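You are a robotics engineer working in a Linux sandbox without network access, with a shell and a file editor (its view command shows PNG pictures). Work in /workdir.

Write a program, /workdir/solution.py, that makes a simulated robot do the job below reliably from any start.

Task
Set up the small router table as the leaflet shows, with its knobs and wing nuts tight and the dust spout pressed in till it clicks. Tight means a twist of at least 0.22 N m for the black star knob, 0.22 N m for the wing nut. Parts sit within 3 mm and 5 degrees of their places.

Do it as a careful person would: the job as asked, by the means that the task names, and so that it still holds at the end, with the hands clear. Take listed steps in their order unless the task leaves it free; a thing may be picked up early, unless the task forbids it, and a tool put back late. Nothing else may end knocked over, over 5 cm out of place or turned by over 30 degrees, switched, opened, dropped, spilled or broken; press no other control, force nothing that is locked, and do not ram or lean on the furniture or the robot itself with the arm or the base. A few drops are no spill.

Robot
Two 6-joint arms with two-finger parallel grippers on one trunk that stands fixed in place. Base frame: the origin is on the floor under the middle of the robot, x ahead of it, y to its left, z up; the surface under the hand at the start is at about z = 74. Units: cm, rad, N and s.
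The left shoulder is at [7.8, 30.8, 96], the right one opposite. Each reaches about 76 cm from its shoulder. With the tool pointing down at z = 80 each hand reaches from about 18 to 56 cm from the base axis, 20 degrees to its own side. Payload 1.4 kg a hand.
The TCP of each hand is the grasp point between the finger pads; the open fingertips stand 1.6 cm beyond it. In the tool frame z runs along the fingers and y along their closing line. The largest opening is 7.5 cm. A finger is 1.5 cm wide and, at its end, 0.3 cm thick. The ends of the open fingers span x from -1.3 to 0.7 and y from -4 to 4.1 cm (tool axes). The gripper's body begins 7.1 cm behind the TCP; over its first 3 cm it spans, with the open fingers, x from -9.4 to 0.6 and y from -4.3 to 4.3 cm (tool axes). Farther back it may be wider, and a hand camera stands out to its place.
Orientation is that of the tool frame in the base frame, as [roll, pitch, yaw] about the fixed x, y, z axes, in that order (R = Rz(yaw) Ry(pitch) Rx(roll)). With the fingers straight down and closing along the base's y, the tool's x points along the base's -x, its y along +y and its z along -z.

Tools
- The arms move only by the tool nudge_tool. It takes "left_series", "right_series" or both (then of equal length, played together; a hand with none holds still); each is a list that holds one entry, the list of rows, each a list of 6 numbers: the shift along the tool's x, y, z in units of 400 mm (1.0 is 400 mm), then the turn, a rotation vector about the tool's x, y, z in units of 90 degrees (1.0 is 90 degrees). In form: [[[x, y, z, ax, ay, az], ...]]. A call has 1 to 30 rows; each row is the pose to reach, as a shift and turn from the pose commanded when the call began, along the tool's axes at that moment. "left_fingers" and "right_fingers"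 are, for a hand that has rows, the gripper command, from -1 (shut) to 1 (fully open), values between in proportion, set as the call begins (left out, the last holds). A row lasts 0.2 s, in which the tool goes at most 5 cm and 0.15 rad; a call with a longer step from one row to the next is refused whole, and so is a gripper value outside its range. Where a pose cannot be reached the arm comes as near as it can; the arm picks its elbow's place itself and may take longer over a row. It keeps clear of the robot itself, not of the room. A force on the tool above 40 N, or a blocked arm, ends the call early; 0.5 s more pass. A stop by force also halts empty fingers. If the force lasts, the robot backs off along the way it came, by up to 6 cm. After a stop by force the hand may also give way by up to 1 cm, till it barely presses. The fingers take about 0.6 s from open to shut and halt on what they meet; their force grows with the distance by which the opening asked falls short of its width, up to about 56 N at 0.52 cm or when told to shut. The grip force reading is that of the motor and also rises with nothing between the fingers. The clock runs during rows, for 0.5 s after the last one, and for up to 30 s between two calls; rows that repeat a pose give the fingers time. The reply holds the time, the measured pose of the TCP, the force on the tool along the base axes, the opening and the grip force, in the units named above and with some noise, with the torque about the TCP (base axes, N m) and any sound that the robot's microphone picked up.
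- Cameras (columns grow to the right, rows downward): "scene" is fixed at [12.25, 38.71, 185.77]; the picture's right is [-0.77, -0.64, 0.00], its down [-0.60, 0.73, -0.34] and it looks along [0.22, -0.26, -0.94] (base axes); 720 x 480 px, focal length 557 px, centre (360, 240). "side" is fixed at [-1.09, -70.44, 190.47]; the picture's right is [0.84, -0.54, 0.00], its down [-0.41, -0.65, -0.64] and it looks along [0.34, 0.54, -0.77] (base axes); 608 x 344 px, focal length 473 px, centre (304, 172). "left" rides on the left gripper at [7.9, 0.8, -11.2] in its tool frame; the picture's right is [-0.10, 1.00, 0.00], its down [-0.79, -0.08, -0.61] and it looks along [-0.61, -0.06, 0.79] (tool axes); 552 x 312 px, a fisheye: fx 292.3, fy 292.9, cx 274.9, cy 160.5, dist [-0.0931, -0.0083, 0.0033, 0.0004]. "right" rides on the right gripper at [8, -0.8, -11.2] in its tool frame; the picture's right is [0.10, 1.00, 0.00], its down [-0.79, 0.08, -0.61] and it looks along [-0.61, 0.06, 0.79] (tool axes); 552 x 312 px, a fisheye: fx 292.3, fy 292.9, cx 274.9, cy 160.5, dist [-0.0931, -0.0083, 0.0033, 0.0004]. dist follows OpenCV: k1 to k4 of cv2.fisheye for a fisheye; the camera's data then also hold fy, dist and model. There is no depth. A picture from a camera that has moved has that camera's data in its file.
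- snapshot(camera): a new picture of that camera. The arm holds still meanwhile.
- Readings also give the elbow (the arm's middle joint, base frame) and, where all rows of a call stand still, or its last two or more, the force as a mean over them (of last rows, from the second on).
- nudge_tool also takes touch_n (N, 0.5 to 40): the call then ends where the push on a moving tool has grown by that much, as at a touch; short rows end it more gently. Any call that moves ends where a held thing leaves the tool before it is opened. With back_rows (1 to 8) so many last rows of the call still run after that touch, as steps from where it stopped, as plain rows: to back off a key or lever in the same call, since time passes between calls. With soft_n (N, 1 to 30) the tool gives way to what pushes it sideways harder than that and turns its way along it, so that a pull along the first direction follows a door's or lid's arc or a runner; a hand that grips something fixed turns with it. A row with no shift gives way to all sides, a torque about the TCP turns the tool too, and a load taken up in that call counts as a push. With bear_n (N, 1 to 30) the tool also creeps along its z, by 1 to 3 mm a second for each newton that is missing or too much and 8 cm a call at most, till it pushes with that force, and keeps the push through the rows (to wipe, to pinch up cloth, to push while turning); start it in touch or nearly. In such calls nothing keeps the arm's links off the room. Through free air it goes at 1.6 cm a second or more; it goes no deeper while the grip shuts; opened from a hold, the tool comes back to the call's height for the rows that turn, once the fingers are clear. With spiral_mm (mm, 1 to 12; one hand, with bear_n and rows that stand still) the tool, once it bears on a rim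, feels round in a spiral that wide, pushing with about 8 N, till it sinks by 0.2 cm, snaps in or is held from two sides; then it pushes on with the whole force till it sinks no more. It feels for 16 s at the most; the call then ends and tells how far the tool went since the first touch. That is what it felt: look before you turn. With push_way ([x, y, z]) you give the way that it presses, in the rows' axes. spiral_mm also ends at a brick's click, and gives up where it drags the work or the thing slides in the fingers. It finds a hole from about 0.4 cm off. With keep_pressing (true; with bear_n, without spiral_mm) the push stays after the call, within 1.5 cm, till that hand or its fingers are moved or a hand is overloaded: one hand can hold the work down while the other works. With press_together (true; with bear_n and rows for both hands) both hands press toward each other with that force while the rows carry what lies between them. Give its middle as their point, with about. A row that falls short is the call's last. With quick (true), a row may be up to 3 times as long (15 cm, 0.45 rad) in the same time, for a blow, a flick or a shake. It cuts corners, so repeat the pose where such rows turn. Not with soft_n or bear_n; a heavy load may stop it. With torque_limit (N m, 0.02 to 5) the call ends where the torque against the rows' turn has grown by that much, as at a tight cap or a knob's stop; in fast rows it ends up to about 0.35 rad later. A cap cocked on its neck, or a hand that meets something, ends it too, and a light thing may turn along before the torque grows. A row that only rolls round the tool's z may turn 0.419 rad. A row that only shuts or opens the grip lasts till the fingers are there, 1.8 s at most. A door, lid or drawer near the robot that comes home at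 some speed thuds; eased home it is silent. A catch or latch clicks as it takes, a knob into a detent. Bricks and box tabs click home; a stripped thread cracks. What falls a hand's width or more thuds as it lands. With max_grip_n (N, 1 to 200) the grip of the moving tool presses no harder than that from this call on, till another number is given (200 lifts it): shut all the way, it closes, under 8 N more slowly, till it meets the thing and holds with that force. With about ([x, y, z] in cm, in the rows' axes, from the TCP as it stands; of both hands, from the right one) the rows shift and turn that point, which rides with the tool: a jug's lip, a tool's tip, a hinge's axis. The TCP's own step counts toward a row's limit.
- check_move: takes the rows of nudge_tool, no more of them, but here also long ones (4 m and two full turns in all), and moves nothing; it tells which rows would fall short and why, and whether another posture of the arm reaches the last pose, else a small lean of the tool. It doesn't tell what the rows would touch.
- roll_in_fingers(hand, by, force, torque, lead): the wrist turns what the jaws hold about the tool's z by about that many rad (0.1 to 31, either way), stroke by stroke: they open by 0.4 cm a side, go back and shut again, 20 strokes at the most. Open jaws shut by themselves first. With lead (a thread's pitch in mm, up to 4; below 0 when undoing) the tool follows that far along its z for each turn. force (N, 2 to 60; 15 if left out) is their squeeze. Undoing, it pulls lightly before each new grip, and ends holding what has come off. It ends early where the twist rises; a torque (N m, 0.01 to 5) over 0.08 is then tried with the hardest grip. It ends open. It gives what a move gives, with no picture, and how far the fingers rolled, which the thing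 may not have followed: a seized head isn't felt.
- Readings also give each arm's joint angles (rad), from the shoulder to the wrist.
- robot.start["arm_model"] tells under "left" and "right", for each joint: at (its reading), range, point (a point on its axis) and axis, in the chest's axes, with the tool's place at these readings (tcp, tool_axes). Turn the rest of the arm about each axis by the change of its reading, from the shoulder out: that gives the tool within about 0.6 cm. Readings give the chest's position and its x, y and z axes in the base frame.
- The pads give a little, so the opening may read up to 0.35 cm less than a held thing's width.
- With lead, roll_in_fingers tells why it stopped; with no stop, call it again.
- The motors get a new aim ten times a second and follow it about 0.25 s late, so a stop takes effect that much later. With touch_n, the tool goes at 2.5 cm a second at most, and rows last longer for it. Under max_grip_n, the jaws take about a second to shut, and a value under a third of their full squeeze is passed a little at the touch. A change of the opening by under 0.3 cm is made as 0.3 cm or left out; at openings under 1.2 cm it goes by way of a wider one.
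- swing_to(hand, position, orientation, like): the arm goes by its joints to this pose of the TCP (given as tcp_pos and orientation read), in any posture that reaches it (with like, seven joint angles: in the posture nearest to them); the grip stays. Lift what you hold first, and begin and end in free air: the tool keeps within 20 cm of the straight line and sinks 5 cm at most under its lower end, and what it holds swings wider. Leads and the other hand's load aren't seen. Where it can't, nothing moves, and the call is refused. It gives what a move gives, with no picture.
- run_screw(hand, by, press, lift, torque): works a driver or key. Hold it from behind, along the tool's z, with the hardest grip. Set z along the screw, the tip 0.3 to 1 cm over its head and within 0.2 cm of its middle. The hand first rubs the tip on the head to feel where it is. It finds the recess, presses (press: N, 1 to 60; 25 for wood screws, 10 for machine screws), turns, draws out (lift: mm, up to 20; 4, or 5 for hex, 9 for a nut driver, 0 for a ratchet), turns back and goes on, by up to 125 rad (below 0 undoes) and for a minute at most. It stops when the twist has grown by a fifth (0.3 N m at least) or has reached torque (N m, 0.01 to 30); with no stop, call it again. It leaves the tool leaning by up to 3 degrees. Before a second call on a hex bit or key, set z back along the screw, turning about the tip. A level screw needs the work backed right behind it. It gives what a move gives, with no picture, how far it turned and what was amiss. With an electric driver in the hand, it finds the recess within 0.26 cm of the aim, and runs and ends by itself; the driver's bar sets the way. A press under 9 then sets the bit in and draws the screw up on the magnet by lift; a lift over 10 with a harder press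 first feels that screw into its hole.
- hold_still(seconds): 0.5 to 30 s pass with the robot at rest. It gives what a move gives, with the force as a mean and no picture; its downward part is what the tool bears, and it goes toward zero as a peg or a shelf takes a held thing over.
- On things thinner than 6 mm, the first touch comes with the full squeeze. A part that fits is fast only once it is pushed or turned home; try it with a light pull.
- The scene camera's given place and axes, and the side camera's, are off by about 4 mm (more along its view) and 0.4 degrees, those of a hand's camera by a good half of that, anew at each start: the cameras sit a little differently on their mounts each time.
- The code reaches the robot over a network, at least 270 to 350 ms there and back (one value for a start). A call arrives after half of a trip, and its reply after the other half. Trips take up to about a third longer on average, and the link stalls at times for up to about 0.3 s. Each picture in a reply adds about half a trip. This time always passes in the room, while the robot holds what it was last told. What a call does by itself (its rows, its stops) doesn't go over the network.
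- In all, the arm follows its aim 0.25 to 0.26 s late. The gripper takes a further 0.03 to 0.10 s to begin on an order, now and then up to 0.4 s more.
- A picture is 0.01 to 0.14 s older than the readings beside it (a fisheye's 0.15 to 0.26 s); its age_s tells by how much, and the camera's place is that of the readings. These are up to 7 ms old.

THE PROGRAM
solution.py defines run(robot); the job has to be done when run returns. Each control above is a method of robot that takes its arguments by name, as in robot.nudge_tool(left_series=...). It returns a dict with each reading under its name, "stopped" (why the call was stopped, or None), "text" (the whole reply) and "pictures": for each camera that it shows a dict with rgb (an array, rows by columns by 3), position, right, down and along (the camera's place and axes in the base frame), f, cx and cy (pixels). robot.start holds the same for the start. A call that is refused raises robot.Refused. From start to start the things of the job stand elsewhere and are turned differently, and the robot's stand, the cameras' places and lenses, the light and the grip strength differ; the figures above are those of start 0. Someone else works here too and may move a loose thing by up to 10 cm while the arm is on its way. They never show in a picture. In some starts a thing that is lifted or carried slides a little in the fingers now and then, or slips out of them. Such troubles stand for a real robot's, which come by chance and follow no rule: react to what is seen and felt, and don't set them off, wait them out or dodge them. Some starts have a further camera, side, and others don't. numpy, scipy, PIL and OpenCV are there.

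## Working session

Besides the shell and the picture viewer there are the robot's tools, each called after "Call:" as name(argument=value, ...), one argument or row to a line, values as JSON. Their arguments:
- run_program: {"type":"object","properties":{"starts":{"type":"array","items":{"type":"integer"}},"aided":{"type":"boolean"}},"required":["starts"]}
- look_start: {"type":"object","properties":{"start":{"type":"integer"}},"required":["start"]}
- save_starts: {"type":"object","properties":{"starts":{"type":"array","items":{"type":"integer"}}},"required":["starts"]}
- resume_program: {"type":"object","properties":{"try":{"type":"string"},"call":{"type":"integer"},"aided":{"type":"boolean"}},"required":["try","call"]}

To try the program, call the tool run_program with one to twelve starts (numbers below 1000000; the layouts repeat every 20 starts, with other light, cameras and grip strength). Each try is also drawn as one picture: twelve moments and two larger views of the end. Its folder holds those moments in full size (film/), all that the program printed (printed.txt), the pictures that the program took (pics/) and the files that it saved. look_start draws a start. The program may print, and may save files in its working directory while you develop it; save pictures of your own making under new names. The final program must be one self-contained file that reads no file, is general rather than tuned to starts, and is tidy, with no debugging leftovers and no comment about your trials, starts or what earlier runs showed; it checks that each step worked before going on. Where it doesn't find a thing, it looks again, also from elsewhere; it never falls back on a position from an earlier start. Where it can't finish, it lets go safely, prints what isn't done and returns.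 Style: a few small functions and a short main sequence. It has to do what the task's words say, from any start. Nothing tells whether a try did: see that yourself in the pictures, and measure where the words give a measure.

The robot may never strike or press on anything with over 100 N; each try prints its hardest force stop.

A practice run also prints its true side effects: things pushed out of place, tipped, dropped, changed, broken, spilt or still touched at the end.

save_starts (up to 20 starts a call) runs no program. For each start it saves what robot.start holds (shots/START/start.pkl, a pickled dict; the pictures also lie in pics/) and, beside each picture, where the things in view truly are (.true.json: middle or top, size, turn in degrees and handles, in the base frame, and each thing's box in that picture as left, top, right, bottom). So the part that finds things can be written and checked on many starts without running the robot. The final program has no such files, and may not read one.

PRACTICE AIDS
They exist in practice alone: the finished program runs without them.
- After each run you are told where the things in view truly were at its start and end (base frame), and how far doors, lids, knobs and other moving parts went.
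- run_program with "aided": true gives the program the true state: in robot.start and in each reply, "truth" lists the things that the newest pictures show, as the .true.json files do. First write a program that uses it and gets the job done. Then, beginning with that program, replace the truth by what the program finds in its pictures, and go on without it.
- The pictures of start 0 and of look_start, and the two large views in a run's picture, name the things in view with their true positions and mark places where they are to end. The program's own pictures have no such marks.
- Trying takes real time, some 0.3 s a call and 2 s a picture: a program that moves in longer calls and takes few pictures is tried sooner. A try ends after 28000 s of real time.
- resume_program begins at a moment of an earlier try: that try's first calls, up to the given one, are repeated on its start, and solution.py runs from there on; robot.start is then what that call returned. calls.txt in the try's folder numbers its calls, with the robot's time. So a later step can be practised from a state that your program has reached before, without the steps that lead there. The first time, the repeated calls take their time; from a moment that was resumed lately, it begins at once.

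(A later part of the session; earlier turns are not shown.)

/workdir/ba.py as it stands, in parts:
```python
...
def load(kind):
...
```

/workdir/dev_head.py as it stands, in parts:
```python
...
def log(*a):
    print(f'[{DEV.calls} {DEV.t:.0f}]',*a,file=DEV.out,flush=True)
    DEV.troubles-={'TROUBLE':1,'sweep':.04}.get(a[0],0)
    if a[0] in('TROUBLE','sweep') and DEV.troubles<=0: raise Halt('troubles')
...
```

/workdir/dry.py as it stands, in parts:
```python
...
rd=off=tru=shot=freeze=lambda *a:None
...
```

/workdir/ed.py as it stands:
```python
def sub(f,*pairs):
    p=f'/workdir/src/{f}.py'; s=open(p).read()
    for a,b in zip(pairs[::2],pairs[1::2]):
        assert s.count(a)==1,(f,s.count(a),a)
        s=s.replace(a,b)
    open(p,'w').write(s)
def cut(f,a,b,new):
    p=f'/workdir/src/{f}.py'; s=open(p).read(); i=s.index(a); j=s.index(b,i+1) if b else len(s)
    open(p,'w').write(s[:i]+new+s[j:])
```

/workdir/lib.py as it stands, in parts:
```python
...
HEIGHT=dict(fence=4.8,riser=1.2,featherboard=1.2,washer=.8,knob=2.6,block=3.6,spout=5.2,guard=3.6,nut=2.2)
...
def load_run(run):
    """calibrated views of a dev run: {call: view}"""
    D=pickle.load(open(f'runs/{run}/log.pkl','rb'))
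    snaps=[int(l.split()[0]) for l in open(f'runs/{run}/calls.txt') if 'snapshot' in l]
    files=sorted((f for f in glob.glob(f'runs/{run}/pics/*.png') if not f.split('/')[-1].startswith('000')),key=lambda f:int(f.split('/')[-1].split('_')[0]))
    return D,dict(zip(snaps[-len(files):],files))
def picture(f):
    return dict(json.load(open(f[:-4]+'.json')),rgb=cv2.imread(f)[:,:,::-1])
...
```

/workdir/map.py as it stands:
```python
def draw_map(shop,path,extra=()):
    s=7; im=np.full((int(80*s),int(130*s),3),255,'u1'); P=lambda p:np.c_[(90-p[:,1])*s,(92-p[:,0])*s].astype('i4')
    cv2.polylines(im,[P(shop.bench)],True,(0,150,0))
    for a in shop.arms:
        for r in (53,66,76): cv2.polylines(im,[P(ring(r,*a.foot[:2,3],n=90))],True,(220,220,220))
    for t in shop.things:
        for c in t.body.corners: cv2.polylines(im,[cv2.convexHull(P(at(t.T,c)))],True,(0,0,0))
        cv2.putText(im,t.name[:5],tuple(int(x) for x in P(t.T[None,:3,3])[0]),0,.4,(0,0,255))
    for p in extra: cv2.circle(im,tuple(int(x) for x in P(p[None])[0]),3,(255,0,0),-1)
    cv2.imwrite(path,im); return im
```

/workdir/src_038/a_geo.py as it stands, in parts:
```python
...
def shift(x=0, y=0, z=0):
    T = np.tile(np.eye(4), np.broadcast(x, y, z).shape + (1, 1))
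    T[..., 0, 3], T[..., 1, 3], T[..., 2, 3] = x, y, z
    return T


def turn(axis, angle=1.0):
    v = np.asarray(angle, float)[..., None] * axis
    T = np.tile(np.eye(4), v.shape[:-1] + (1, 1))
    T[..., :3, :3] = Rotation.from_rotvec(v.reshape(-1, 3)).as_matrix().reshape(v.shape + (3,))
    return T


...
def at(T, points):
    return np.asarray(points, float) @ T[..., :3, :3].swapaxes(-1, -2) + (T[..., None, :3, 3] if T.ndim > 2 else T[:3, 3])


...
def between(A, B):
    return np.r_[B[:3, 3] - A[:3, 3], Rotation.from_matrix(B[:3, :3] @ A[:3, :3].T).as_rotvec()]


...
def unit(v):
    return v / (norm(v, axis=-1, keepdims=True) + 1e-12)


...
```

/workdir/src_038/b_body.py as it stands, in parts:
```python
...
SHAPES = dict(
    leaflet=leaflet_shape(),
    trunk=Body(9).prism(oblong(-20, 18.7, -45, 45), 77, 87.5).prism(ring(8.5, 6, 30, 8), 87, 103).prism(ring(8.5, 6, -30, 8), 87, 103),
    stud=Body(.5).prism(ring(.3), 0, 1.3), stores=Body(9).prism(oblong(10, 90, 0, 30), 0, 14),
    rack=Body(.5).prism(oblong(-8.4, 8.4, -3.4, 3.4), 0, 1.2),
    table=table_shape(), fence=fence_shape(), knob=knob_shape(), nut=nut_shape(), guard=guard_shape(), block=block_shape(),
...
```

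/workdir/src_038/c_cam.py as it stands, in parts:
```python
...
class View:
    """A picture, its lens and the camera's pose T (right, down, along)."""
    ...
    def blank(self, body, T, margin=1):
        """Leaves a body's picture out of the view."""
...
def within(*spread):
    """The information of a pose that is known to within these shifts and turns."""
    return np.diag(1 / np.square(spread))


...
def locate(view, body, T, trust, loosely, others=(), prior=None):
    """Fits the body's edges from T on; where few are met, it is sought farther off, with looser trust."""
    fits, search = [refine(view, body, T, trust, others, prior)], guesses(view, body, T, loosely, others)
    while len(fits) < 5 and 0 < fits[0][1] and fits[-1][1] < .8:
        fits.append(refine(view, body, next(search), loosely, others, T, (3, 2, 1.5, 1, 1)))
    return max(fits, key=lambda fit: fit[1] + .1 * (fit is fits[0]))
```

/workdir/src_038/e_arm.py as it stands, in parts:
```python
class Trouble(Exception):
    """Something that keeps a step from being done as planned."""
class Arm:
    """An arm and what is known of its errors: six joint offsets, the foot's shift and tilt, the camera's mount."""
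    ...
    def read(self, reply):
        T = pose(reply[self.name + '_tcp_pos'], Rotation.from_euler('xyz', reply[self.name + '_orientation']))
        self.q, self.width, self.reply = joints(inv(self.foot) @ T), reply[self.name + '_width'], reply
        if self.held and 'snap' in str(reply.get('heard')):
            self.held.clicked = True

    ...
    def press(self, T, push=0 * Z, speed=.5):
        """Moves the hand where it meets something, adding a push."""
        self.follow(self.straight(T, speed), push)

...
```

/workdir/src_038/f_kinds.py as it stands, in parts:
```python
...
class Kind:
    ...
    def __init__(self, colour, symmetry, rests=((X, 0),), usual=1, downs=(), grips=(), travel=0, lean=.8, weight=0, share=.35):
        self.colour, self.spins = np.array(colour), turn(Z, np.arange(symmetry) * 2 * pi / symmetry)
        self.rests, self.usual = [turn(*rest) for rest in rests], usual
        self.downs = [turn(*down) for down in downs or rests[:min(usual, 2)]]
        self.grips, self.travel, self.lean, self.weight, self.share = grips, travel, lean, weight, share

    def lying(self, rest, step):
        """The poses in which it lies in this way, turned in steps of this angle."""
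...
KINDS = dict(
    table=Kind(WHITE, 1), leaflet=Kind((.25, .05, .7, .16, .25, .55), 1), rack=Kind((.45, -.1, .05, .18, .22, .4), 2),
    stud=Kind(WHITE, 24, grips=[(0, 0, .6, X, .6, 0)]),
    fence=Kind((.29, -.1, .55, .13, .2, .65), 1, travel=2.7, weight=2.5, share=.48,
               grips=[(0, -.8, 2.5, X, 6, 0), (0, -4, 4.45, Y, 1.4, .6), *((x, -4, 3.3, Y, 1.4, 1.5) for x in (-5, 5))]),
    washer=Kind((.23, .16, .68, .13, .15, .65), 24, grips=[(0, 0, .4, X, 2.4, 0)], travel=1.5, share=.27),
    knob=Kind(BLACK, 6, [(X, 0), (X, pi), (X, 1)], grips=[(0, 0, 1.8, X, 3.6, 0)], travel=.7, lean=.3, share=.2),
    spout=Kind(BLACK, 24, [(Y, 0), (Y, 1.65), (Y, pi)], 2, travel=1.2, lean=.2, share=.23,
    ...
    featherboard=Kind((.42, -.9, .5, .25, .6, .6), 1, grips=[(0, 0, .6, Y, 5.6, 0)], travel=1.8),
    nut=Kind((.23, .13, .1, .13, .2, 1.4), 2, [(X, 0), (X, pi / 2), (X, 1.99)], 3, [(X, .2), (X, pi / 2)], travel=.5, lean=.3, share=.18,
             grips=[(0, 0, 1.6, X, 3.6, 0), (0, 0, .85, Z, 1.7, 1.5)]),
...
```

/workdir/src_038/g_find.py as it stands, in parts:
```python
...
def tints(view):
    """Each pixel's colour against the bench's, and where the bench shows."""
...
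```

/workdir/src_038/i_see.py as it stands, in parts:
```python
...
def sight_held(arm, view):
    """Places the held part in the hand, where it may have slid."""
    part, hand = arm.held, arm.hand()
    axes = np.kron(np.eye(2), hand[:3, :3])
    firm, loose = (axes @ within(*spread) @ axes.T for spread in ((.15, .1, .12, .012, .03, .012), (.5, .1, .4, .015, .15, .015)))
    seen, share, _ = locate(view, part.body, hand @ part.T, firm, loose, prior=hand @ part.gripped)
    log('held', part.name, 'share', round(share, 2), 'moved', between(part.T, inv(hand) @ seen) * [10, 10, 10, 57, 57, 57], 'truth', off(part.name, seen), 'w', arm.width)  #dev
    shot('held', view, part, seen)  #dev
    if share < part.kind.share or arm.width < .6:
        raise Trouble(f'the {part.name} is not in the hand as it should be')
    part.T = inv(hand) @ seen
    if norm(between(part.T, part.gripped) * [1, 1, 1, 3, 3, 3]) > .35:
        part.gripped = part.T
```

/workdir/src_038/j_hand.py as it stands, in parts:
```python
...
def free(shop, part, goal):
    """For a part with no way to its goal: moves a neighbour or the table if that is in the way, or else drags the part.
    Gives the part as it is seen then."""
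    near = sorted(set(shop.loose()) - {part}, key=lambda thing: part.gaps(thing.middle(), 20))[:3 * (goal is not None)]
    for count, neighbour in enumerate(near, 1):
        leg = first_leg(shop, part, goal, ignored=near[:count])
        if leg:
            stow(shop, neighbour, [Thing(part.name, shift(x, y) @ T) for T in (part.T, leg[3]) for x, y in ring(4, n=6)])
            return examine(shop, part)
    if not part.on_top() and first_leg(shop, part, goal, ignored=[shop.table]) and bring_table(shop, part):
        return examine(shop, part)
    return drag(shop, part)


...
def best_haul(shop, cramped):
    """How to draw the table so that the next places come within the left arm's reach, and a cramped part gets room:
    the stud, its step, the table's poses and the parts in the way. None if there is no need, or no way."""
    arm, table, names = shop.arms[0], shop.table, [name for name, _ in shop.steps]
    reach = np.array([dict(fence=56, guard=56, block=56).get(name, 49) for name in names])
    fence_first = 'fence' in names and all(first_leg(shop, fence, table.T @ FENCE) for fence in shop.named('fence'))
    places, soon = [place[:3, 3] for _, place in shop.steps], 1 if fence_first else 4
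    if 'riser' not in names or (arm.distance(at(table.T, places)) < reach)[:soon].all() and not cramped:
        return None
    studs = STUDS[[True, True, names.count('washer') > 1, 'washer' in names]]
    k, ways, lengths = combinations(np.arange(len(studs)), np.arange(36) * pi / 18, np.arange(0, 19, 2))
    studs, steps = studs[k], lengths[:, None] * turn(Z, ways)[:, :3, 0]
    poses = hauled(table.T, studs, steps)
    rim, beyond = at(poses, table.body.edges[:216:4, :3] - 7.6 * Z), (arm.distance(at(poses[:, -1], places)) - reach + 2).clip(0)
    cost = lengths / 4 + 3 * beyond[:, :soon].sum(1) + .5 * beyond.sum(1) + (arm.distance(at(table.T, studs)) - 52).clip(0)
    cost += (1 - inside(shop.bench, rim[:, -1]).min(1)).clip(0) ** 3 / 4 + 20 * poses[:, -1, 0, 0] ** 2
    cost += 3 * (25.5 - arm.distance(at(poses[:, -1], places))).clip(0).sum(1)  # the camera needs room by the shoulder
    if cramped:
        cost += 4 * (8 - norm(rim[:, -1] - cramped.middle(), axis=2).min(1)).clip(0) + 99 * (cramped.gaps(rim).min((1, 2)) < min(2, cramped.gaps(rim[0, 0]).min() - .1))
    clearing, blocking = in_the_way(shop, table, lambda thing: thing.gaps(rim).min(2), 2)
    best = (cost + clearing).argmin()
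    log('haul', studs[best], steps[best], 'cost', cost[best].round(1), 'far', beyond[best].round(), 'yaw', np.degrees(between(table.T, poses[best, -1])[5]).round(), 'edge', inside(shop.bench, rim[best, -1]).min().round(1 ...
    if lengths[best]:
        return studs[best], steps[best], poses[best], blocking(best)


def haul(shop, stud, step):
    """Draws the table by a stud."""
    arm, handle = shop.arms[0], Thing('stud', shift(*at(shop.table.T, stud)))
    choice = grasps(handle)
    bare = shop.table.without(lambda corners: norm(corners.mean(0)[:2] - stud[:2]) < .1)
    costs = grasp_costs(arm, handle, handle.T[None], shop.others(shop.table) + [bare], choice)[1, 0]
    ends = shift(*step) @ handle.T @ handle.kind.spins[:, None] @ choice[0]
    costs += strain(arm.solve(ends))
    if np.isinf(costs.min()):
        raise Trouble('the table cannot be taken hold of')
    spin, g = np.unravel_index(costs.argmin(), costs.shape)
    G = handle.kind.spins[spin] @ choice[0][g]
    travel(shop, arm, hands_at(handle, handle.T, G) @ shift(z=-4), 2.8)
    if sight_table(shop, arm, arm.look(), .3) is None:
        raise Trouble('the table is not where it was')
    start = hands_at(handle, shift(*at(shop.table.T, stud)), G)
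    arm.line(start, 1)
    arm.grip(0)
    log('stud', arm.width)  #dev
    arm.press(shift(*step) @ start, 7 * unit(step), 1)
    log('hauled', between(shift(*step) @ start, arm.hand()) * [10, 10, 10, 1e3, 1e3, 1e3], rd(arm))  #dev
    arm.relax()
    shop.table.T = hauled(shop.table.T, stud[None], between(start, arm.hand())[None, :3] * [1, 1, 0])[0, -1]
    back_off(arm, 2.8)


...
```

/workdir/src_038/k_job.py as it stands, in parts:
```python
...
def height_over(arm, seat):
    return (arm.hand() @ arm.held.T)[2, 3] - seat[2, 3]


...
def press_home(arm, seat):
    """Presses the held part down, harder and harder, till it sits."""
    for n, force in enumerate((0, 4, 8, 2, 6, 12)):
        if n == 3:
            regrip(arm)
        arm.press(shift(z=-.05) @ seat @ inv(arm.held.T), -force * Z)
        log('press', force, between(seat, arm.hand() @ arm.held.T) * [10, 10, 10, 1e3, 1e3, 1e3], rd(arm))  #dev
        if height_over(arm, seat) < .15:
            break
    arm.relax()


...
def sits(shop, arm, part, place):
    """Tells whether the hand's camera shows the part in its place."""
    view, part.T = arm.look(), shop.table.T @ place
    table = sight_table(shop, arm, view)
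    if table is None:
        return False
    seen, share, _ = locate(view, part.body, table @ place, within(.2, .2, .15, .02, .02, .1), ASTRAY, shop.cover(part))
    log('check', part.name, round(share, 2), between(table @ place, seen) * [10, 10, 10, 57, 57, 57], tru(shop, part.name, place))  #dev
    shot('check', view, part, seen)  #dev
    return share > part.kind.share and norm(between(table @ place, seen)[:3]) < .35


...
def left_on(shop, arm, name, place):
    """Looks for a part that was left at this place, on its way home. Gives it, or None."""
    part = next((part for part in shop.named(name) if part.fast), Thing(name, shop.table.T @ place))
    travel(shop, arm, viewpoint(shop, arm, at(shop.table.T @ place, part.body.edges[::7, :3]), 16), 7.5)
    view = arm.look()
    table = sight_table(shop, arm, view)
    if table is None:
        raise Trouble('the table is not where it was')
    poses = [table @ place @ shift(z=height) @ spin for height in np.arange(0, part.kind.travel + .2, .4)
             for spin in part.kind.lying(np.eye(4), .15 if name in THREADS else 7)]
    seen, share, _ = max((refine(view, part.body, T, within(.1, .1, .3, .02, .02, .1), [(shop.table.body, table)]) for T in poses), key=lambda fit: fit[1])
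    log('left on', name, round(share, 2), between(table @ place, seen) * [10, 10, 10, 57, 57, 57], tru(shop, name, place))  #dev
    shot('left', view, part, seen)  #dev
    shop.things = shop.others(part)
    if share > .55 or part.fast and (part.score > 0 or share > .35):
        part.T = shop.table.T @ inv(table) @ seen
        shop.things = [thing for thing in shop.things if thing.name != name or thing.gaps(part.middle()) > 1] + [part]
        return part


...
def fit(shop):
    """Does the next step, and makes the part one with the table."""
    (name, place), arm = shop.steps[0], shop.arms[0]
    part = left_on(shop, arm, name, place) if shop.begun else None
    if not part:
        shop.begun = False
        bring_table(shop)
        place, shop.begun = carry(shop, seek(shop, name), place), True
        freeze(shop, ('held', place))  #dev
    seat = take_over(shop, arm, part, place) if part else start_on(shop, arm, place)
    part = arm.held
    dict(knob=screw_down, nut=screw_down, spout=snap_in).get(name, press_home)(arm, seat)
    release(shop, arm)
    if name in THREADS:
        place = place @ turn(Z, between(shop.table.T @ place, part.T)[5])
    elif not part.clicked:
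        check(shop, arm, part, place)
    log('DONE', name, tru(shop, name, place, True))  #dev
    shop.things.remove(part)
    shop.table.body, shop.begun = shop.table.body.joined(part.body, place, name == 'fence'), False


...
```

```bash
cd /workdir && sed -n 50,100p src/g_find.py; grep -h "check block" runs/034_start50/log.txt; sed -n 1,60p src/b_body.py
```

```text
def merit(fit):
    return fit[0] * (.3 + .7 * fit[1])


def candidates(view, name, area, ground, hints):
    """Things of this kind that the view may show in an area: found by colour and outline, fitted by their edges."""
    body, kind, found = SHAPES[name], KINDS[name], []
    like = view.free / (1 + (((tints(view)[0] - kind.colour[:3]) / kind.colour[3:]) ** 2).sum(-1) ** 3)
    if ground == TOP and name == 'washer':  # white on white shows only by its edges
        like = view.free * (view.distances.min(0) < 2)
    hints = [hint.T[None] for hint in hints if hint.name == name]
    rests, cell = hints + [body.resting(kind.lying(rest, pi / 18), ground) for rest in kind.rests], body.size() / 36
    points = plane(area.min(0) - 39 * cell - 2, area.max(0) + 39 * cell + 2, body.middle(rests[len(hints)][0])[2], cell)
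    layers = [sample(layer.astype('f4'), pixels) for pixels in [view.pixel(points)] for layer in (like, view.free)]
    soft = cv2.GaussianBlur(layers[0] * (inside(area, points) > -1.5), (0, 0), 7)
    for row, column in np.argwhere((soft == cv2.dilate(soft, np.ones((15, 15)))) & (soft > .1)):
        window = [layer[row - 38:row + 38, column - 38:column + 38] for layer in layers]
        window[0] = np.maximum(window[0], binary_fill_holes(window[0] > .5) * window[1])
        crops = np.lib.stride_tricks.sliding_window_view(window, (52, 52), (1, 2)).reshape(2, 25 * 25, -1)
        fits = [(score * (1 if rest < len(hints) + kind.usual else .8), share, T) for rest, poses in enumerate(rests)
                for score, share, T in rough_fits(view, body, crops, points[row, column] - view.T[:3, 3], poses, cell)]
        for n, (score, _, T) in enumerate(sorted(fits, key=merit)[:-5:-1] if view.k else ()):  # it may lean on something
            if not n or score > .45 and max(fits, key=merit)[1] < .75:
                fits.append((score, *locate(view, body, T, LYING, ASTRAY)[1::-1]))
        found += [Thing(name, fit[2], merit(fit)) for fit in sorted(fits, key=merit)[-1:]]
        if fits: found[-1].dev = max(fits, key=merit)[:2]  #dev
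    return found


def covers(view, thing, other):
    eye = view.T[:3, 3]
    return thing.body.hides(at(inv(thing.T), eye), at(inv(thing.T), [eye + 2 * (other.middle() - eye)]), 0)[0]


def find(view, names, area, ground=BENCH, hints=()):
    """The things of these names (one name for each) that the view shows. Hints are things as they lay before."""
    found, names = [], list(names)
    for thing in sorted((c for name in set(names) for c in candidates(view, name, area, ground, hints)), key=lambda c: -c.score):
        rivals = [other for other in found if other.name != 'rack' or thing.score < .4]
        if thing.score > .25 and thing.name in names and not any(covers(view, thing, o) or covers(view, o, thing) for o in rivals):
            names.remove(thing.name)
            found.append(thing)
    return found
[922 2442] check block 0.92 [-1.22 -0.06 -0.17 -0.08 -0.39 -0.04] TRUE [-2.24 -0.66 12.  ] tilt 180 yaw 1.0


# ---------------------------------------------------------------- shapes

class Body:
    """A shape: its edges (place, tangent, the normals of both faces, rounded or not), the patches that bear
    its colour, and its convex solids, by their planes and by their corners."""

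    def __init__(self, step, bevel=0):
        self.step, self.bevel, self.edges, self.patches, self.solids, self.corners = step, bevel, np.zeros((0, 13)), [], [], []

    def edge(self, a, b, n1, n2, T, rounded=False):
        n = max(1, round(norm(b - a) / self.step))
        places = at(T, a + (b - a) * ((np.arange(n) + .5) / n)[:, None] - self.bevel * (n1 + n2) * (n1 @ n2 < .5))
        rest = np.r_[(np.array([unit(b - a), n1, n2]) @ T[:3, :3].T).ravel(), rounded]
        self.edges = np.vstack([self.edges, np.c_[places, np.tile(rest, (n, 1))]])

    def solid(self, points):
        self.solids.append(np.unique(ConvexHull(points).equations.round(5), axis=0))
        self.corners.append(np.array(points, float))
        return self

    def prism(self, outline, z0, z1, T=np.eye(4)):
        A = np.c_[outline, np.zeros(len(outline))]
        B = np.roll(A, -1, 0)
        normals = unit(np.cross(B - A, Z))
        for a, b, n, before in zip(A, B, normals, np.roll(normals, 1, 0)):
            self.edge(a + Z * z1, b + Z * z1, Z, n, T)
            self.edge(a + Z * z0, b + Z * z0, -Z, n, T)
            self.edge(a + Z * z0, a + Z * z1, n, before, T, n @ before > .8)
        self.patches.append(at(T, np.vstack([A + Z * z0, A + Z * z1])))
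        return self.solid(self.patches[-1])

    def mark(self, outline, z, T=np.eye(4)):
        A = np.c_[outline, np.full(len(outline), z)]
        for a, b in zip(A, np.roll(A, -1, 0)):
            self.edge(a, b, Z, Z, T)
        self.patches.append(at(T, A))
        return self

    def joined(self, other, T, edges):
        """This shape together with another one at pose T, with or without its edges."""
        both, E = Body(self.step), other.edges[:None if edges else 0]
        turned = (E[:, 3:12].reshape(-1, 3) @ T[:3, :3].T).reshape(-1, 9)
        both.edges = np.vstack([self.edges, np.c_[at(T, E[:, :3]), turned, E[:, 12]]])
        both.patches, both.solids = self.patches, self.solids + [planes @ inv(T) for planes in other.solids]
        both.corners = self.corners + [at(T, corners) for corners in other.corners]
        return both

    def resting(self, T, ground=BENCH):
        """The pose T, raised or lowered onto the ground."""
        return shift(z=ground - self.floor(T)) @ T

    def floor(self, T):
        return at(T, np.vstack(self.corners))[..., 2].min(-1)

    def middle(self, T):
        points = np.vstack(self.patches)
        return T[..., :3, :3] @ (points.min(0) + points.max(0)) / 2 + T[..., :3, 3]
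```

```bash
cd /workdir && cat > t70.py <<'E'
exec(open('lib.py').read())
import glob,collections
C=collections.defaultdict(list)
for d in sorted(glob.glob('runs/03[348]*')):
    run=d[5:]; D,files=load_run(run)
    for s in D['shots']:
        if s['tag'] not in('check',): continue
        v=View(picture(files[s['call']])); v.T=s['cam']; v.free=np.unpackbits(s['free'])[:v.free.size].reshape(v.free.shape)>0
        kind,body=KINDS[s['name']],SHAPES[s['name']]
        like=1/(1+(((tints(v)[0]-kind.colour[:3])/kind.colour[3:])**2).sum(-1)**3)
        free=v.free.copy(); v.blank(body,s['T'],0); m=free&~v.free
        C[s['name']].append((round(float(like[m].mean()),2),run[:3]+run[9:],s['call']))
for k,v in C.items(): print(k,len(v),sorted(v)[:7],sorted(v)[len(v)//2])
E
python3 t70.py
```

```text
riser 26 [(0.66, '03333', 81), (0.71, '03459', 526), (0.72, '03336', 83), (0.73, '03442', 628), (0.74, '03453', 535), (0.75, '03325', 72), (0.76, '03454', 471)] (0.79, '03445', 558)
featherboard 26 [(0.73, '03453', 565), (0.74, '03325', 104), (0.76, '03336', 110), (0.76, '03441', 513), (0.76, '03442', 671), (0.78, '03868', 592), (0.78, '03876', 502)] (0.82, '03454', 506)
fence 31 [(0.03, '03877', 75), (0.06, '03457', 76), (0.06, '03864', 61), (0.12, '03323', 69), (0.13, '03443', 82), (0.14, '03863', 67), (0.37, '03459', 77)] (0.54, '03322', 62)
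washer 54 [(0.22, '03443', 266), (0.45, '03443', 272), (0.49, '03446', 197), (0.52, '03443', 269), (0.53, '03866', 96), (0.6, '03446', 245), (0.6, '03459', 229)] (0.69, '03864', 147)
guard 18 [(0.28, '03868', 980), (0.56, '03441', 830), (0.57, '03877', 1078), (0.63, '03867', 854), (0.67, '03450', 844), (0.69, '03459', 936), (0.77, '03453', 884)] (0.82, '03876', 871)
block 21 [(0.5, '03446', 1216), (0.61, '03446', 1130), (0.67, '03441', 862), (0.68, '03868', 1031), (0.7, '03454', 932), (0.7, '03872', 876), (0.71, '03864', 904)] (0.75, '03450', 922)
```

```bash
cd /workdir && cat > t71.py <<'E'
exec(open('lib.py').read())
import types
S0=pickle.load(open('shots/6/start.pkl','rb')); ARM=Arm(types.SimpleNamespace(start=S0),'left')
def spreads(hand,T,spread,lever):
    J=np.kron(np.eye(2),hand[:3,:3])
    if lever: J[:3,3:]=np.cross(hand[:3,:3].T,T[:3,3]-at(hand,Z)).T
    return inv(J@inv(within(*spread))@J.T)
for run,call in [('038_start68',961),('038_start68',963),('038_start77',1056),('028_start7',781),('031_start39',71),('028_start19',66),('028_start10',238),('038_start76',551),('034_start59',721),('034_start42',827),('038_start64',527)]:
    D,files=load_run(run); H=[s for s in D['shots'] if s['tag']=='held']; k=[s['call'] for s in H].index(call); s,p=H[k],H[k-1-(call==963)]
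    v=View(picture(files[call])); v.T=s['cam']; v.free=np.unpackbits(s['free'])[:v.free.size].reshape(v.free.shape)>0
    hand=v.T@inv(ARM.mount); T0=v.T@inv(p['cam'])@p['T']; body=SHAPES[s['name']]
    t=min(s['truth'][s['name']],key=lambda t:norm(t['centre']-T0[:3,3])); print(run,call,s['name'],'true tilt',t['tilt'])
    for lever,rot,reps in [(0,.15,1),(1,.15,1),(1,.25,1),(1,.15,3),(1,.25,3)]:
        T=T0
        for n in range(reps):
            firm,loose=(spreads(hand,T,sp,lever) for sp in ((.15,.1,.12,.012,.03,.012),(.5,.1,.4,.015,rot,.015)))
            seen,share,_=locate(v,body,T,firm,loose); d=between(T,seen); T=seen
            if norm(d*[1,1,1,3,3,3])<.35: break
        print('  ',lever,rot,reps,n,round(share,2),between(inv(hand)@T0,inv(hand)@T)*[10,10,10,57,57,57],'off',(at(T,[0,0,HEIGHT[s['name']]/2])-t['centre'])*10,'tilt',np.degrees(np.arccos(T[2,2])).round(1))
E
python3 t71.py 2>&1 | cut -c1-200
```

```text
038_start68 961 guard true tilt 30
   0 0.15 1 0 0.57 [ -5.54   1.94   6.84   0.51 -14.37   0.45] off [6.85 1.37 9.63] tilt 15.0
   1 0.15 1 0 0.88 [-11.74   0.55  16.38   0.27 -28.92   0.39] off [ 4.88 -2.09 -0.3 ] tilt 29.6
   1 0.25 1 0 0.9 [-12.06   0.36  17.06   0.43 -29.65   0.39] off [ 4.71 -2.31 -1.03] tilt 30.3
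   1 0.15 3 1 0.85 [-11.87   0.5   16.49   0.42 -29.22   0.4 ] off [ 4.87 -2.15 -0.44] tilt 29.9
   1 0.25 3 1 0.91 [-12.13   0.24  17.24   0.63 -29.82   0.39] off [ 4.65 -2.37 -1.22] tilt 30.5
038_start68 963 guard true tilt 15
   0 0.15 1 0 0.42 [-1.76  1.63  2.17  0.45 -9.61  0.4 ] off [ 5.51 -0.71 15.59] tilt 4.7
   1 0.15 1 0 0.82 [-11.59   0.48  16.72  -0.38 -28.78   0.05] off [ 3.6  -3.36 -0.13] tilt 14.8
   1 0.25 1 0 0.83 [-11.61   0.47  16.6   -0.36 -28.99   0.09] off [ 3.61 -3.33 -0.03] tilt 15.0
   1 0.15 3 1 0.85 [-11.62   0.52  16.75  -0.47 -28.92   0.1 ] off [ 3.61 -3.35 -0.18] tilt 14.9
   1 0.25 3 1 0.87 [-11.67   0.5   16.67  -0.44 -29.11   0.13] off [ 3.61 -3.35 -0.12] tilt 15.1
038_start77 1056 guard true tilt 31
   0 0.15 1 0 0.04 [-0.02  0.13  0.04  0.01  0.01 -0.01] off [ -3.94 -17.98  13.48] tilt 22.5
   1 0.15 1 0 0.16 [ 8.43  0.33  1.85 -0.23 14.83 -0.11] off [ -3.87 -14.29   9.96] tilt 26.8
   1 0.25 1 0 0.23 [ 7.96  0.61  0.64 -0.21 24.86 -0.02] off [ -2.45 -17.19  10.26] tilt 33.1
   1 0.15 3 1 0.18 [ 8.52  0.45  1.93 -0.31 14.96 -0.26] off [ -3.76 -14.2    9.9 ] tilt 26.9
   1 0.25 3 1 0.23 [ 7.93  0.63  0.66 -0.25 24.97 -0.04] off [ -2.41 -17.24  10.23] tilt 33.2
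028_start7 781 guard true tilt 32
   0 0.15 1 0 0.0 [-0. -0. -0. -0.  0. -0.] off [14.24  8.93 30.2 ] tilt 21.2
   1 0.15 1 0 0.0 [-0.08 -0.   -0.04  0.    0.07 -0.  ] off [14.29  9.   30.24] tilt 21.2
   1 0.25 1 0 0.0 [-0.08 -0.   -0.04  0.    0.07 -0.  ] off [14.29  9.   30.24] tilt 21.2
   1 0.15 3 0 0.0 [-0.08 -0.   -0.04  0.    0.07 -0.  ] off [14.29  9.   30.24] tilt 21.2
   1 0.25 3 0 0.0 [-0.08 -0.   -0.04  0.    0.07 -0.  ] off [14.29  9.   30.24] tilt 21.2
031_start39 71 fence true tilt 1
   0 0.15 1 0 0.21 [ 0.06 -0.07  0.    0.05 -0.12  0.04] off [-9.61  5.42 -0.22] tilt 1.1
   1 0.15 1 0 0.32 [-15.55   0.05 -11.49  -0.03 -28.    -0.07] off [-6.14  5.34  9.69] tilt 27.0
   1 0.25 1 0 0.22 [ 0.05 -0.07  0.02  0.04 -0.1   0.03] off [-9.59  5.42 -0.23] tilt 1.1
   1 0.15 3 1 0.32 [-15.55   0.07 -11.54  -0.04 -28.03  -0.07] off [-6.15  5.36  9.73] tilt 27.0
   1 0.25 3 0 0.22 [ 0.05 -0.07  0.02  0.04 -0.1   0.03] off [-9.59  5.42 -0.23] tilt 1.1
028_start19 66 fence true tilt 3
   0 0.15 1 0 0.88 [ 5.52 -0.13  6.89 -0.16  2.2  -0.09] off [ 1.7  -9.76  0.03] tilt 2.8
   1 0.15 1 0 0.88 [ 5.53 -0.11  6.89 -0.15  2.21 -0.09] off [ 1.7  -9.74  0.03] tilt 2.8
   1 0.25 1 0 0.87 [ 5.53 -0.11  6.9  -0.15  2.21 -0.09] off [ 1.7  -9.74  0.02] tilt 2.8
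   1 0.15 3 1 0.87 [ 5.49 -0.15  6.98 -0.16  2.21 -0.1 ] off [ 1.74 -9.79 -0.05] tilt 2.8
   1 0.25 3 1 0.88 [ 5.5  -0.15  6.97 -0.16  2.21 -0.1 ] off [ 1.74 -9.78 -0.04] tilt 2.8
028_start10 238 knob true tilt 2
   0 0.15 1 0 0.4 [ 1.95  0.11  1.3   0.   12.9   0.01] off [ 1.1  -2.64  7.05] tilt 1.4
   1 0.15 1 0 0.43 [ 2.58  0.17  0.56 -0.04 13.3   0.03] off [ 0.67 -1.97  7.45] tilt 1.0
   1 0.25 1 0 0.43 [ 2.72  0.19  0.42 -0.02 13.46  0.04] off [ 0.61 -1.83  7.52] tilt 0.9
   1 0.15 3 1 0.45 [ 2.66  0.32  0.56 -0.03 13.55  0.06] off [ 0.78 -1.87  7.42] tilt 0.8
   1 0.25 3 1 0.45 [ 2.79  0.33  0.41 -0.   13.71  0.06] off [ 0.71 -1.74  7.51] tilt 0.7
038_start76 551 nut true tilt 67
   0 0.15 1 0 0.3 [ 0.23 -0.12  0.06 -0.04 -0.13  0.09] off [ 1.95 -2.18 -0.59] tilt 89.8
   1 0.15 1 0 0.25 [ 0.1  -0.04  0.11 -0.03 -0.25  0.04] off [ 2.09 -2.25 -0.56] tilt 89.7
   1 0.25 1 0 0.42 [  0.41   0.57   5.36   0.05 -18.3   -0.01] off [ 3.41 -3.44 -2.  ] tilt 71.8
   1 0.15 3 0 0.25 [ 0.1  -0.04  0.11 -0.03 -0.25  0.04] off [ 2.09 -2.25 -0.56] tilt 89.7
   1 0.25 3 1 0.39 [  0.34   0.6    5.44   0.03 -18.41  -0.  ] off [ 3.49 -3.51 -2.02] tilt 71.7
034_start59 721 nut true tilt 90
   0 0.15 1 0 0.36 [ 4.41 -1.72  0.62 -0.08 21.54  0.04] off [-9.06 -5.71 -5.07] tilt 93.3
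   1 0.15 1 0 0.14 [-0.02 -0.46 -0.05  0.01 -0.03 -0.02] off [-13.81  -6.13  -3.65] tilt 89.3
   1 0.25 1 0 0.47 [ 5.54 -1.6  -1.1   0.03 23.99 -0.05] off [-7.93 -5.99 -3.44] tilt 93.8
   1 0.15 3 0 0.14 [-0.02 -0.46 -0.05  0.01 -0.03 -0.02] off [-13.81  -6.13  -3.65] tilt 89.3
   1 0.25 3 1 0.57 [ 5.56 -1.86 -1.14  0.04 24.28 -0.02] off [-7.87 -5.74 -3.42] tilt 93.9
034_start42 827 nut true tilt 66
   0 0.15 1 0 0.38 [0.13 0.03 0.01 0.   0.07 0.03] off [ 1.38 -2.81 -1.54] tilt 89.5
   1 0.15 1 0 0.39 [ 0.13  0.01  0.01 -0.    0.12  0.03] off [ 1.4  -2.81 -1.52] tilt 89.5
   1 0.25 1 0 0.39 [ 0.13  0.01  0.01 -0.    0.12  0.03] off [ 1.4  -2.81 -1.52] tilt 89.5
   1 0.15 3 0 0.39 [ 0.13  0.01  0.01 -0.    0.12  0.03] off [ 1.4  -2.81 -1.52] tilt 89.5
   1 0.25 3 0 0.39 [ 0.13  0.01  0.01 -0.    0.12  0.03] off [ 1.4  -2.81 -1.52] tilt 89.5
038_start64 527 nut true tilt 91
   0 0.15 1 0 0.31 [-0.85 -0.04 -0.42 -0.02  0.02  0.  ] off [-5.3  -0.11  0.95] tilt 90.1
   1 0.15 1 0 0.35 [-0.79 -0.1  -0.46 -0.   -0.11 -0.02] off [-5.31 -0.19  0.98] tilt 90.3
   1 0.25 1 0 0.35 [-0.79 -0.1  -0.46 -0.   -0.11 -0.02] off [-5.31 -0.19  0.98] tilt 90.3
   1 0.15 3 0 0.35 [-0.79 -0.1  -0.46 -0.   -0.11 -0.02] off [-5.31 -0.19  0.98] tilt 90.3
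   1 0.25 3 0 0.35 [-0.79 -0.1  -0.46 -0.   -0.11 -0.02] off [-5.31 -0.19  0.98] tilt 90.3
```

```bash
cd /workdir && python3 - <<'E'
import glob,re,numpy as np,collections
num=lambda s:np.array(list(map(float,s.split())))
P=collections.defaultdict(list)
for f in sorted(glob.glob('runs/03[0-9]*/log.txt')):
    last=peck=None
    for l in open(f):
        m=re.search(r'\] peck (\w+) (\d+) \[(.*?)\]',l)
        if m: peck=num(m[3])
        m=re.search(r'\] press (\d+) \[(.*?)\]',l)
        if m: last=(int(m[1]),num(m[2]))
        m=re.search(r'\] check (\w+) ([\d.]+) \[(.*?)\] TRUE \[(.*?)\]',l)
        if m and last is not None:
            ok=np.linalg.norm(num(m[4]))<3.5; P[m[1]].append((round(last[1][2],1),round(np.hypot(*last[1][:2]),1),round(np.hypot(*peck[:2]),1),last[0],'ok' if ok else 'BAD')); last=None
for k,v in P.items():
    print(k,len(v),'height',[tuple(map(str,x)) for x in sorted(v)[-4:]]); print('   lateral',[tuple(map(str,x)) for x in sorted(v,key=lambda x:x[2])[-4:]])
E
```

```text
fence 45 height [('1.2', '1.3', '0.3', '0', 'ok'), ('1.3', '1.0', '1.5', '4', 'ok'), ('1.4', '1.6', '0.2', '0', 'ok'), ('2.2', '6.2', '4.8', '12', 'ok')]
   lateral [('0.3', '1.3', '1.6', '0', 'ok'), ('-0.9', '0.7', '1.6', '0', 'ok'), ('0.4', '2.8', '2.1', '4', 'ok'), ('2.2', '6.2', '4.8', '12', 'ok')]
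washer 76 height [('1.5', '1.5', '2.2', '0', 'ok'), ('1.6', '1.4', '0.3', '12', 'ok'), ('1.7', '0.8', '0.8', '12', 'ok'), ('3.4', '9.0', '2.4', '12', 'BAD')]
   lateral [('0.8', '1.8', '2.4', '0', 'ok'), ('1.5', '1.1', '2.8', '0', 'ok'), ('0.8', '2.2', '2.8', '0', 'ok'), ('0.8', '1.3', '3.7', '0', 'ok')]
riser 38 height [('1.0', '1.0', '0.3', '0', 'ok'), ('1.1', '1.1', '0.6', '0', 'ok'), ('1.3', '0.3', '1.0', '0', 'ok'), ('1.3', '0.4', '0.4', '0', 'ok')]
   lateral [('0.6', '1.9', '1.2', '0', 'ok'), ('0.4', '1.3', '1.6', '0', 'ok'), ('0.3', '0.4', '1.6', '0', 'ok'), ('0.5', '1.1', '2.0', '0', 'ok')]
featherboard 38 height [('1.0', '1.1', '1.6', '0', 'ok'), ('1.0', '1.3', '0.8', '0', 'ok'), ('1.1', '1.0', '0.9', '4', 'ok'), ('1.5', '0.9', '1.3', '0', 'ok')]
   lateral [('0.6', '0.3', '1.5', '0', 'ok'), ('1.0', '1.1', '1.6', '0', 'ok'), ('0.5', '0.6', '1.8', '0', 'ok'), ('0.3', '1.2', '3.2', '0', 'ok')]
guard 25 height [('1.1', '0.4', '1.5', '0', 'ok'), ('1.2', '0.5', '0.9', '0', 'ok'), ('3.1', '10.0', '9.6', '12', 'BAD'), ('4.2', '2.4', '2.8', '12', 'ok')]
   lateral [('0.2', '1.1', '1.6', '0', 'ok'), ('0.2', '1.4', '1.7', '0', 'ok'), ('4.2', '2.4', '2.8', '12', 'ok'), ('3.1', '10.0', '9.6', '12', 'BAD')]
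block 28 height [('1.3', '0.4', '0.9', '0', 'ok'), ('1.3', '0.9', '0.6', '0', 'ok'), ('1.4', '0.9', '0.2', '0', 'ok'), ('2.4', '3.1', '1.6', '12', 'BAD')]
   lateral [('0.3', '1.3', '1.2', '0', 'ok'), ('0.1', '1.1', '1.3', '0', 'ok'), ('2.4', '3.1', '1.6', '12', 'BAD'), ('-0.8', '1.0', '1.7', '0', 'ok')]
```

```bash
cd /workdir && cat > /tmp/e.py <<'E'
from ed import *
sub('i_see','''    axes = np.kron(np.eye(2), hand[:3, :3])
    firm, loose = (axes @ within(*spread) @ axes.T for spread in ((.15, .1, .12, .012, .03, .012), (.5, .1, .4, .015, .15, .015)))
''','''    axes = np.kron(np.eye(2), hand[:3, :3].T)
    axes[:3, 3:] = -hand[:3, :3].T @ np.cross(np.eye(3), (hand @ part.T)[:3, 3] - at(hand, Z)).T  # it turns about the pads
    firm, loose = (axes.T @ within(*spread) @ axes for spread in ((.15, .1, .12, .012, .03, .012), (.5, .1, .4, .015, .2, .015)))
''')
sub('j_hand','''dict(fence=56, guard=56, block=56).get(name, 49)''','''dict(fence=56, guard=56, block=56, knob=48, nut=48).get(name, 49)''',
'''1 if fence_first else 4''','''1 if fence_first else None''',
'''    arm.press(shift(*step) @ start, 7 * unit(step), 1)
    log('hauled', between(shift(*step) @ start, arm.hand()) * [10, 10, 10, 1e3, 1e3, 1e3], rd(arm))  #dev
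''','''    for force in (7, 13, 19):
        arm.press(shift(*step) @ start, force * unit(step), 1)
        log('hauled', between(shift(*step) @ start, arm.hand()) * [10, 10, 10, 1e3, 1e3, 1e3], rd(arm))  #dev
        if between(start, arm.hand())[:3] @ unit(step) > norm(step) - .6:
            break
''')
sub('k_job','''        if height_over(arm, seat) < .15:
''','''        if norm(between(seat, arm.hand() @ arm.held.T)[:2]) > .7:
            raise Trouble(f'the {arm.held.name} slides off its place')
        if height_over(arm, seat) < .15:
''',
'''return share > part.kind.share and norm''','''return share > part.kind.plain and norm''',
'''    if share > .55 or part.fast''','''    if share > part.kind.plain or part.fast''',
'''        shop.begun = False
        bring_table''','''        bring_table''')
sub('f_kinds','''        self.grips, self.travel, self.lean, self.weight, self.share = grips, travel, lean, weight, share
''','''        self.grips, self.travel, self.lean, self.weight, self.share = grips, travel, lean, weight, share
        self.plain = np.clip(share + .31, .55, .66)  # the share that leaves no doubt
''',
'''travel=.7, lean=.3''','''travel=.7, lean=.2''','''travel=.5, lean=.3''','''travel=.5, lean=.2''')
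E
PYTHONPATH=. python3 /tmp/e.py; python3 - <<'E'
exec(open('/workdir/lib.py').read())
hand=shift(1,2,3)@turn(np.array([.3,2,1.])); T=shift(4,-1,2)
J=np.kron(np.eye(2),hand[:3,:3]); J[:3,3:]=np.cross(hand[:3,:3].T,T[:3,3]-at(hand,Z)).T
axes=np.kron(np.eye(2),hand[:3,:3].T); axes[:3,3:]=-hand[:3,:3].T@np.cross(np.eye(3),T[:3,3]-at(hand,Z)).T
print(abs(axes-inv(J)).max())
E
(python3 dry.py 6 0 1 2 3 4 5 7 8 9 > /tmp/d1.txt 2>&1 &  python3 dry.py 10 11 12 13 14 15 16 17 18 19 > /tmp/d2.txt 2>&1; wait); cat /tmp/d1.txt /tmp/d2.txt | cut -c1-420
```

```text
1.3322676295501878e-15
6 fencl2 fencl2 HAUL[-8.  9.]y2e0 washl4 washr5 washl3 knobr3 knobl2 knobr3 knobl2 spou! spou! spou! spou! spou! DRAG spoul8 spour4 spoul2 risel3 feat! feat! feat! feat! feat! DRAG feat! feat! feat! feat! feat! DRAG featl2 nutr4 nutl2 nut! nut! nut! nut! DRAG DRAG nutr16 nutl4 nutl2 guarr5 guarl3 blocr10 blocr5 blocl2 35s
0 fencl2 fencl2 HAUL[-8.  6.]y-4e1 washr5 washl3 washr8 washl3 knobr3 knobl2 knobr3 knobl2 spoul6 spoul4 spoul2 risel3 featl3 nutl6 nutl4 nutl2 nutr5 nutl2 guarr6 guarl3 blocr4 blocl2 20s
1 fencl2 fencl2 washl3 washl11 washl3 knobr3 knobl2 knobr3 knobl2 spoul11 spour4 spoul2 risel3 featl2 nutr6 nutr4 nutl2 nutr7 nutr4 nutl2 guarl4 blocl2 19s
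2 fencl2 fencl2 wash! washl8 blocr2 washr9 washr5 washl3 wash! wash! wash! wash! washl4 HAUL[-0. -2.]y-2e2 HAUL[0. 0.]y0e2 wash! wash! wash! wash! washl4 HAUL[0. 0.]y0e2 DRAG DRAG wash! wash! wash! wash! washl4 HAUL[0. 0.]y0e2 DRAG wash! wash! wash! wash! washl4 HAUL[-0. -2.]y3e2['block'] blocl2 HAUL[-0. -2.]y3e2 HAUL[0. 0.]y0e2 wash! wash! wash! wash! washl4 HAUL[0. 0.]y0e2 DRAG washl6 washl3 knobl2 knobr3 knobl2 sp
3 fencl2 fencl2 HAUL[-5.  9.]y-8e-1 washl3 washl4 knobl2 knobr3 knobl2 spoul6 spoul4 spoul2 risel4 feat! feat! feat! feat! feat! DRAG featl2 nutr6 nutr4 nutl2 nutr6 nutr4 nutl2 guarr5 guarl3 blocr4 blocl2 19s
4 fencl3 fencl3 HAUL[-9.  8.]y-4e0['washer'] washl2 HAUL[-9.  8.]y-4e0 washl3 washr5 washl3 knobl2 knobr3 knobl2 spoul6 spoul2 risel3 featl3 nutr6 nutr4 nutl2 nutr6 nutr4 nutl2 guarr5 guarl3 blocr4 blocl2 18s
5 fencl2 fencl2 HAUL[-3.  9.]y-10e-1['nut'] nutr3 HAUL[-3.  9.]y-10e-1 washl4 washr5 washl3 knobl2 knobr3 knobl2 spoul16 spoul4 spoul2 risel3 featl3 nutr4 nutl2 nut! nut! nut! nut! DRAG nut! nut! nut! nut! DRAG nutr10 nutr4 nutl2 guarr5 guarl3 bloc! bloc! DRAG DRAG bloc! bloc! DRAG DRAG blocr7 blocl2 31s
7 fencl2 fencl2 HAUL[-8.  3.]y-8e0 washl4 washr5 washl3 knobl2 knobl2 spoul7 spoul2 risel3 featl4 nutr6 nutr4 nutl2 nutr6 nutr4 nutl2 guarl4 blocr5 blocl2 15s
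8 fencl2 fencl2 HAUL[-5.  9.]y1e-1 wash! wash! wash! wash! wash! DRAG washr6 washl3 washr7 washl3 knobl2 knobl2 spoul6 spoul4 spoul2 risel6 risel3 feat! feat! feat! feat! feat! DRAG feat! feat! feat! feat! feat! DRAG feat! feat! feat! feat! feat! DRAG featl11 nutr6 nutr4 nutl2 nutr9 nutr4 nutl2 guarr5 guarl3 blocr4 blocl2 27s
9 fencl2 fencl2 HAUL[-4.  1.]y-4e5 washl4 washl4 knobl2 knobr3 knobl2 spoul6 spoul2 risel3 featl2 nutr4 nutl2 nutr10 nutr4 nutl2 guarl4 blocr4 blocl2 11s
10 fencl2 fencl2 HAUL[-8.  0.]y-6e1 washl4 washl3 knobl2 knobr3 knobl2 spou! spou! spou! spou! spou! DRAG spoul12 spour4 spoul2 risel3 feat! feat! feat! feat! feat! DRAG featl8 featl2 nutr5 nutl2 nut! nut! nut! nut! DRAG DRAG nutr9 nutr4 nutl2 guarr5 guarl3 blocr4 blocl2 32s
11 fencl3 fencl3 washl3 washr8 washl3 knobl2 knobr3 knobl2 spou! spou! spou! spou! spou! DRAG spou! spou! spou! spou! spou! DRAG spou! spou! spou! spou! spou! DRAG spou! spou! spou! spou! spou! DRAG spou! spou! spou! spou! spou! DRAG spoul11 spoul4 spoul2 risel4 feat! feat! feat! feat! feat! DRAG feat! feat! feat! feat! feat! DRAG featl2 nutl4 nutl2 nutr5 nutl2 guarl4 blocl6 blocl2 63s
12 fencl2 fencl2 washl3 washl3 knobl2 knobl2 spoul7 spoul4 spoul2 risel3 featl4 nutl6 nutr4 nutl2 nut! nut! nut! nut! DRAG DRAG nut! nutr9 blocr2 nutr9 nutr4 nutl2 guarl3 blocl3 32s
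13 fenc! HAUL[-10.  -2.]y9e-2['knob'] knobl2 fenc! HAUL[-10.  -2.]y9e-2 fencl10 fencl10 fencl3 HAUL[-1.  4.]y-4e-3 washl4 washr5 washl3 knobl2 knobl2 spoul7 spoul4 spoul2 risel8 risel3 featl7 nutr8 nutr4 nutl2 nutr6 nutr4 nutl2 guarl3 blocl2 16s
14 fencl2 fencl2 HAUL[-7.  4.]y-10e0 washr5 washl3 washr5 washl3 knobl2 knobl2 spou! spou! spou! spou! spou! DRAG spoul13 spour4 spoul2 risel5 risel3 featl4 featl2 nutr6 nutr4 nutl2 nut! nut! nut! nut! DRAG nutr5 nutl2 guarr8 guarl3 blocl2 34s
15 fencl3 fencl3 HAUL[-8. -1.]y-3e1 washl3 washr5 washl3 knobr3 knobl2 knobr3 knobl2 spoul12 spoul4 spoul2 risel3 feat! feat! feat! feat! feat! DRAG featl5 featl2 nutr8 nutr4 nutl2 nutr6 nutr4 nutl2 guarr5 guarl3 blocr6 blocl2 21s
16 fencl2 fencl2 HAUL[-3.  8.]y3e4 washl3 washl4 knobl2 knobr3 knobl2 spoul7 spour4 spoul2 risel6 risel3 featl2 nutr6 nutr4 nutl2 nut! nut! nut! nut! DRAG nutr7 nutr4 nutl2 guarl3 blocr6 blocl2 23s
17 fencl5 fencl5 fencl3 HAUL[-9.  8.]y-4e-2['washer'] washl2 HAUL[-9.  8.]y-4e-2 HAUL[0. 4.]y4e-2 HAUL[0. 0.]y0e-2 washl3 HAUL[0. 0.]y0e-2 washr5 washl3 HAUL[0. 0.]y0e-2 knobl3 LIMIT LIMIT knobr4 knobl2 spoul6 spour4 spoul2 risel5 feat! feat! feat! feat! feat! DRAG featl10 featl2 nutr4 nutl2 nutr6 nutr4 nutl2 guarr5 guarl3 blocr8 blocl2 18s
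18 fencl2 fencl2 wash! wash! wash! wash! washl4 HAUL[3. 3.]y-1e11 HAUL[0. 0.]y0e11 washl6 washl3 washl4 knobl4 knobl2 knobl2 spoul6 spoul4 spoul2 risel3 featl5 featl2 nutr6 nutr4 nutl2 nutr6 nutr4 nutl2 guarr5 guarl3 blocr4 blocl2 21s
19 fencl9 fencl9 fencl2 HAUL[-8.  1.]y3e-0['riser'] risel2 HAUL[-8.  1.]y3e-0 washr5 washl3 wash! wash! wash! wash! wash! DRAG washr7 washl3 knobl2 knobr3 knobl2 spoul6 spoul2 risel3 featl2 nutr6 nutr4 nutl2 nutr10 nutr4 nutl2 guarr8 guarl3 blocr4 blocl2 22s
```

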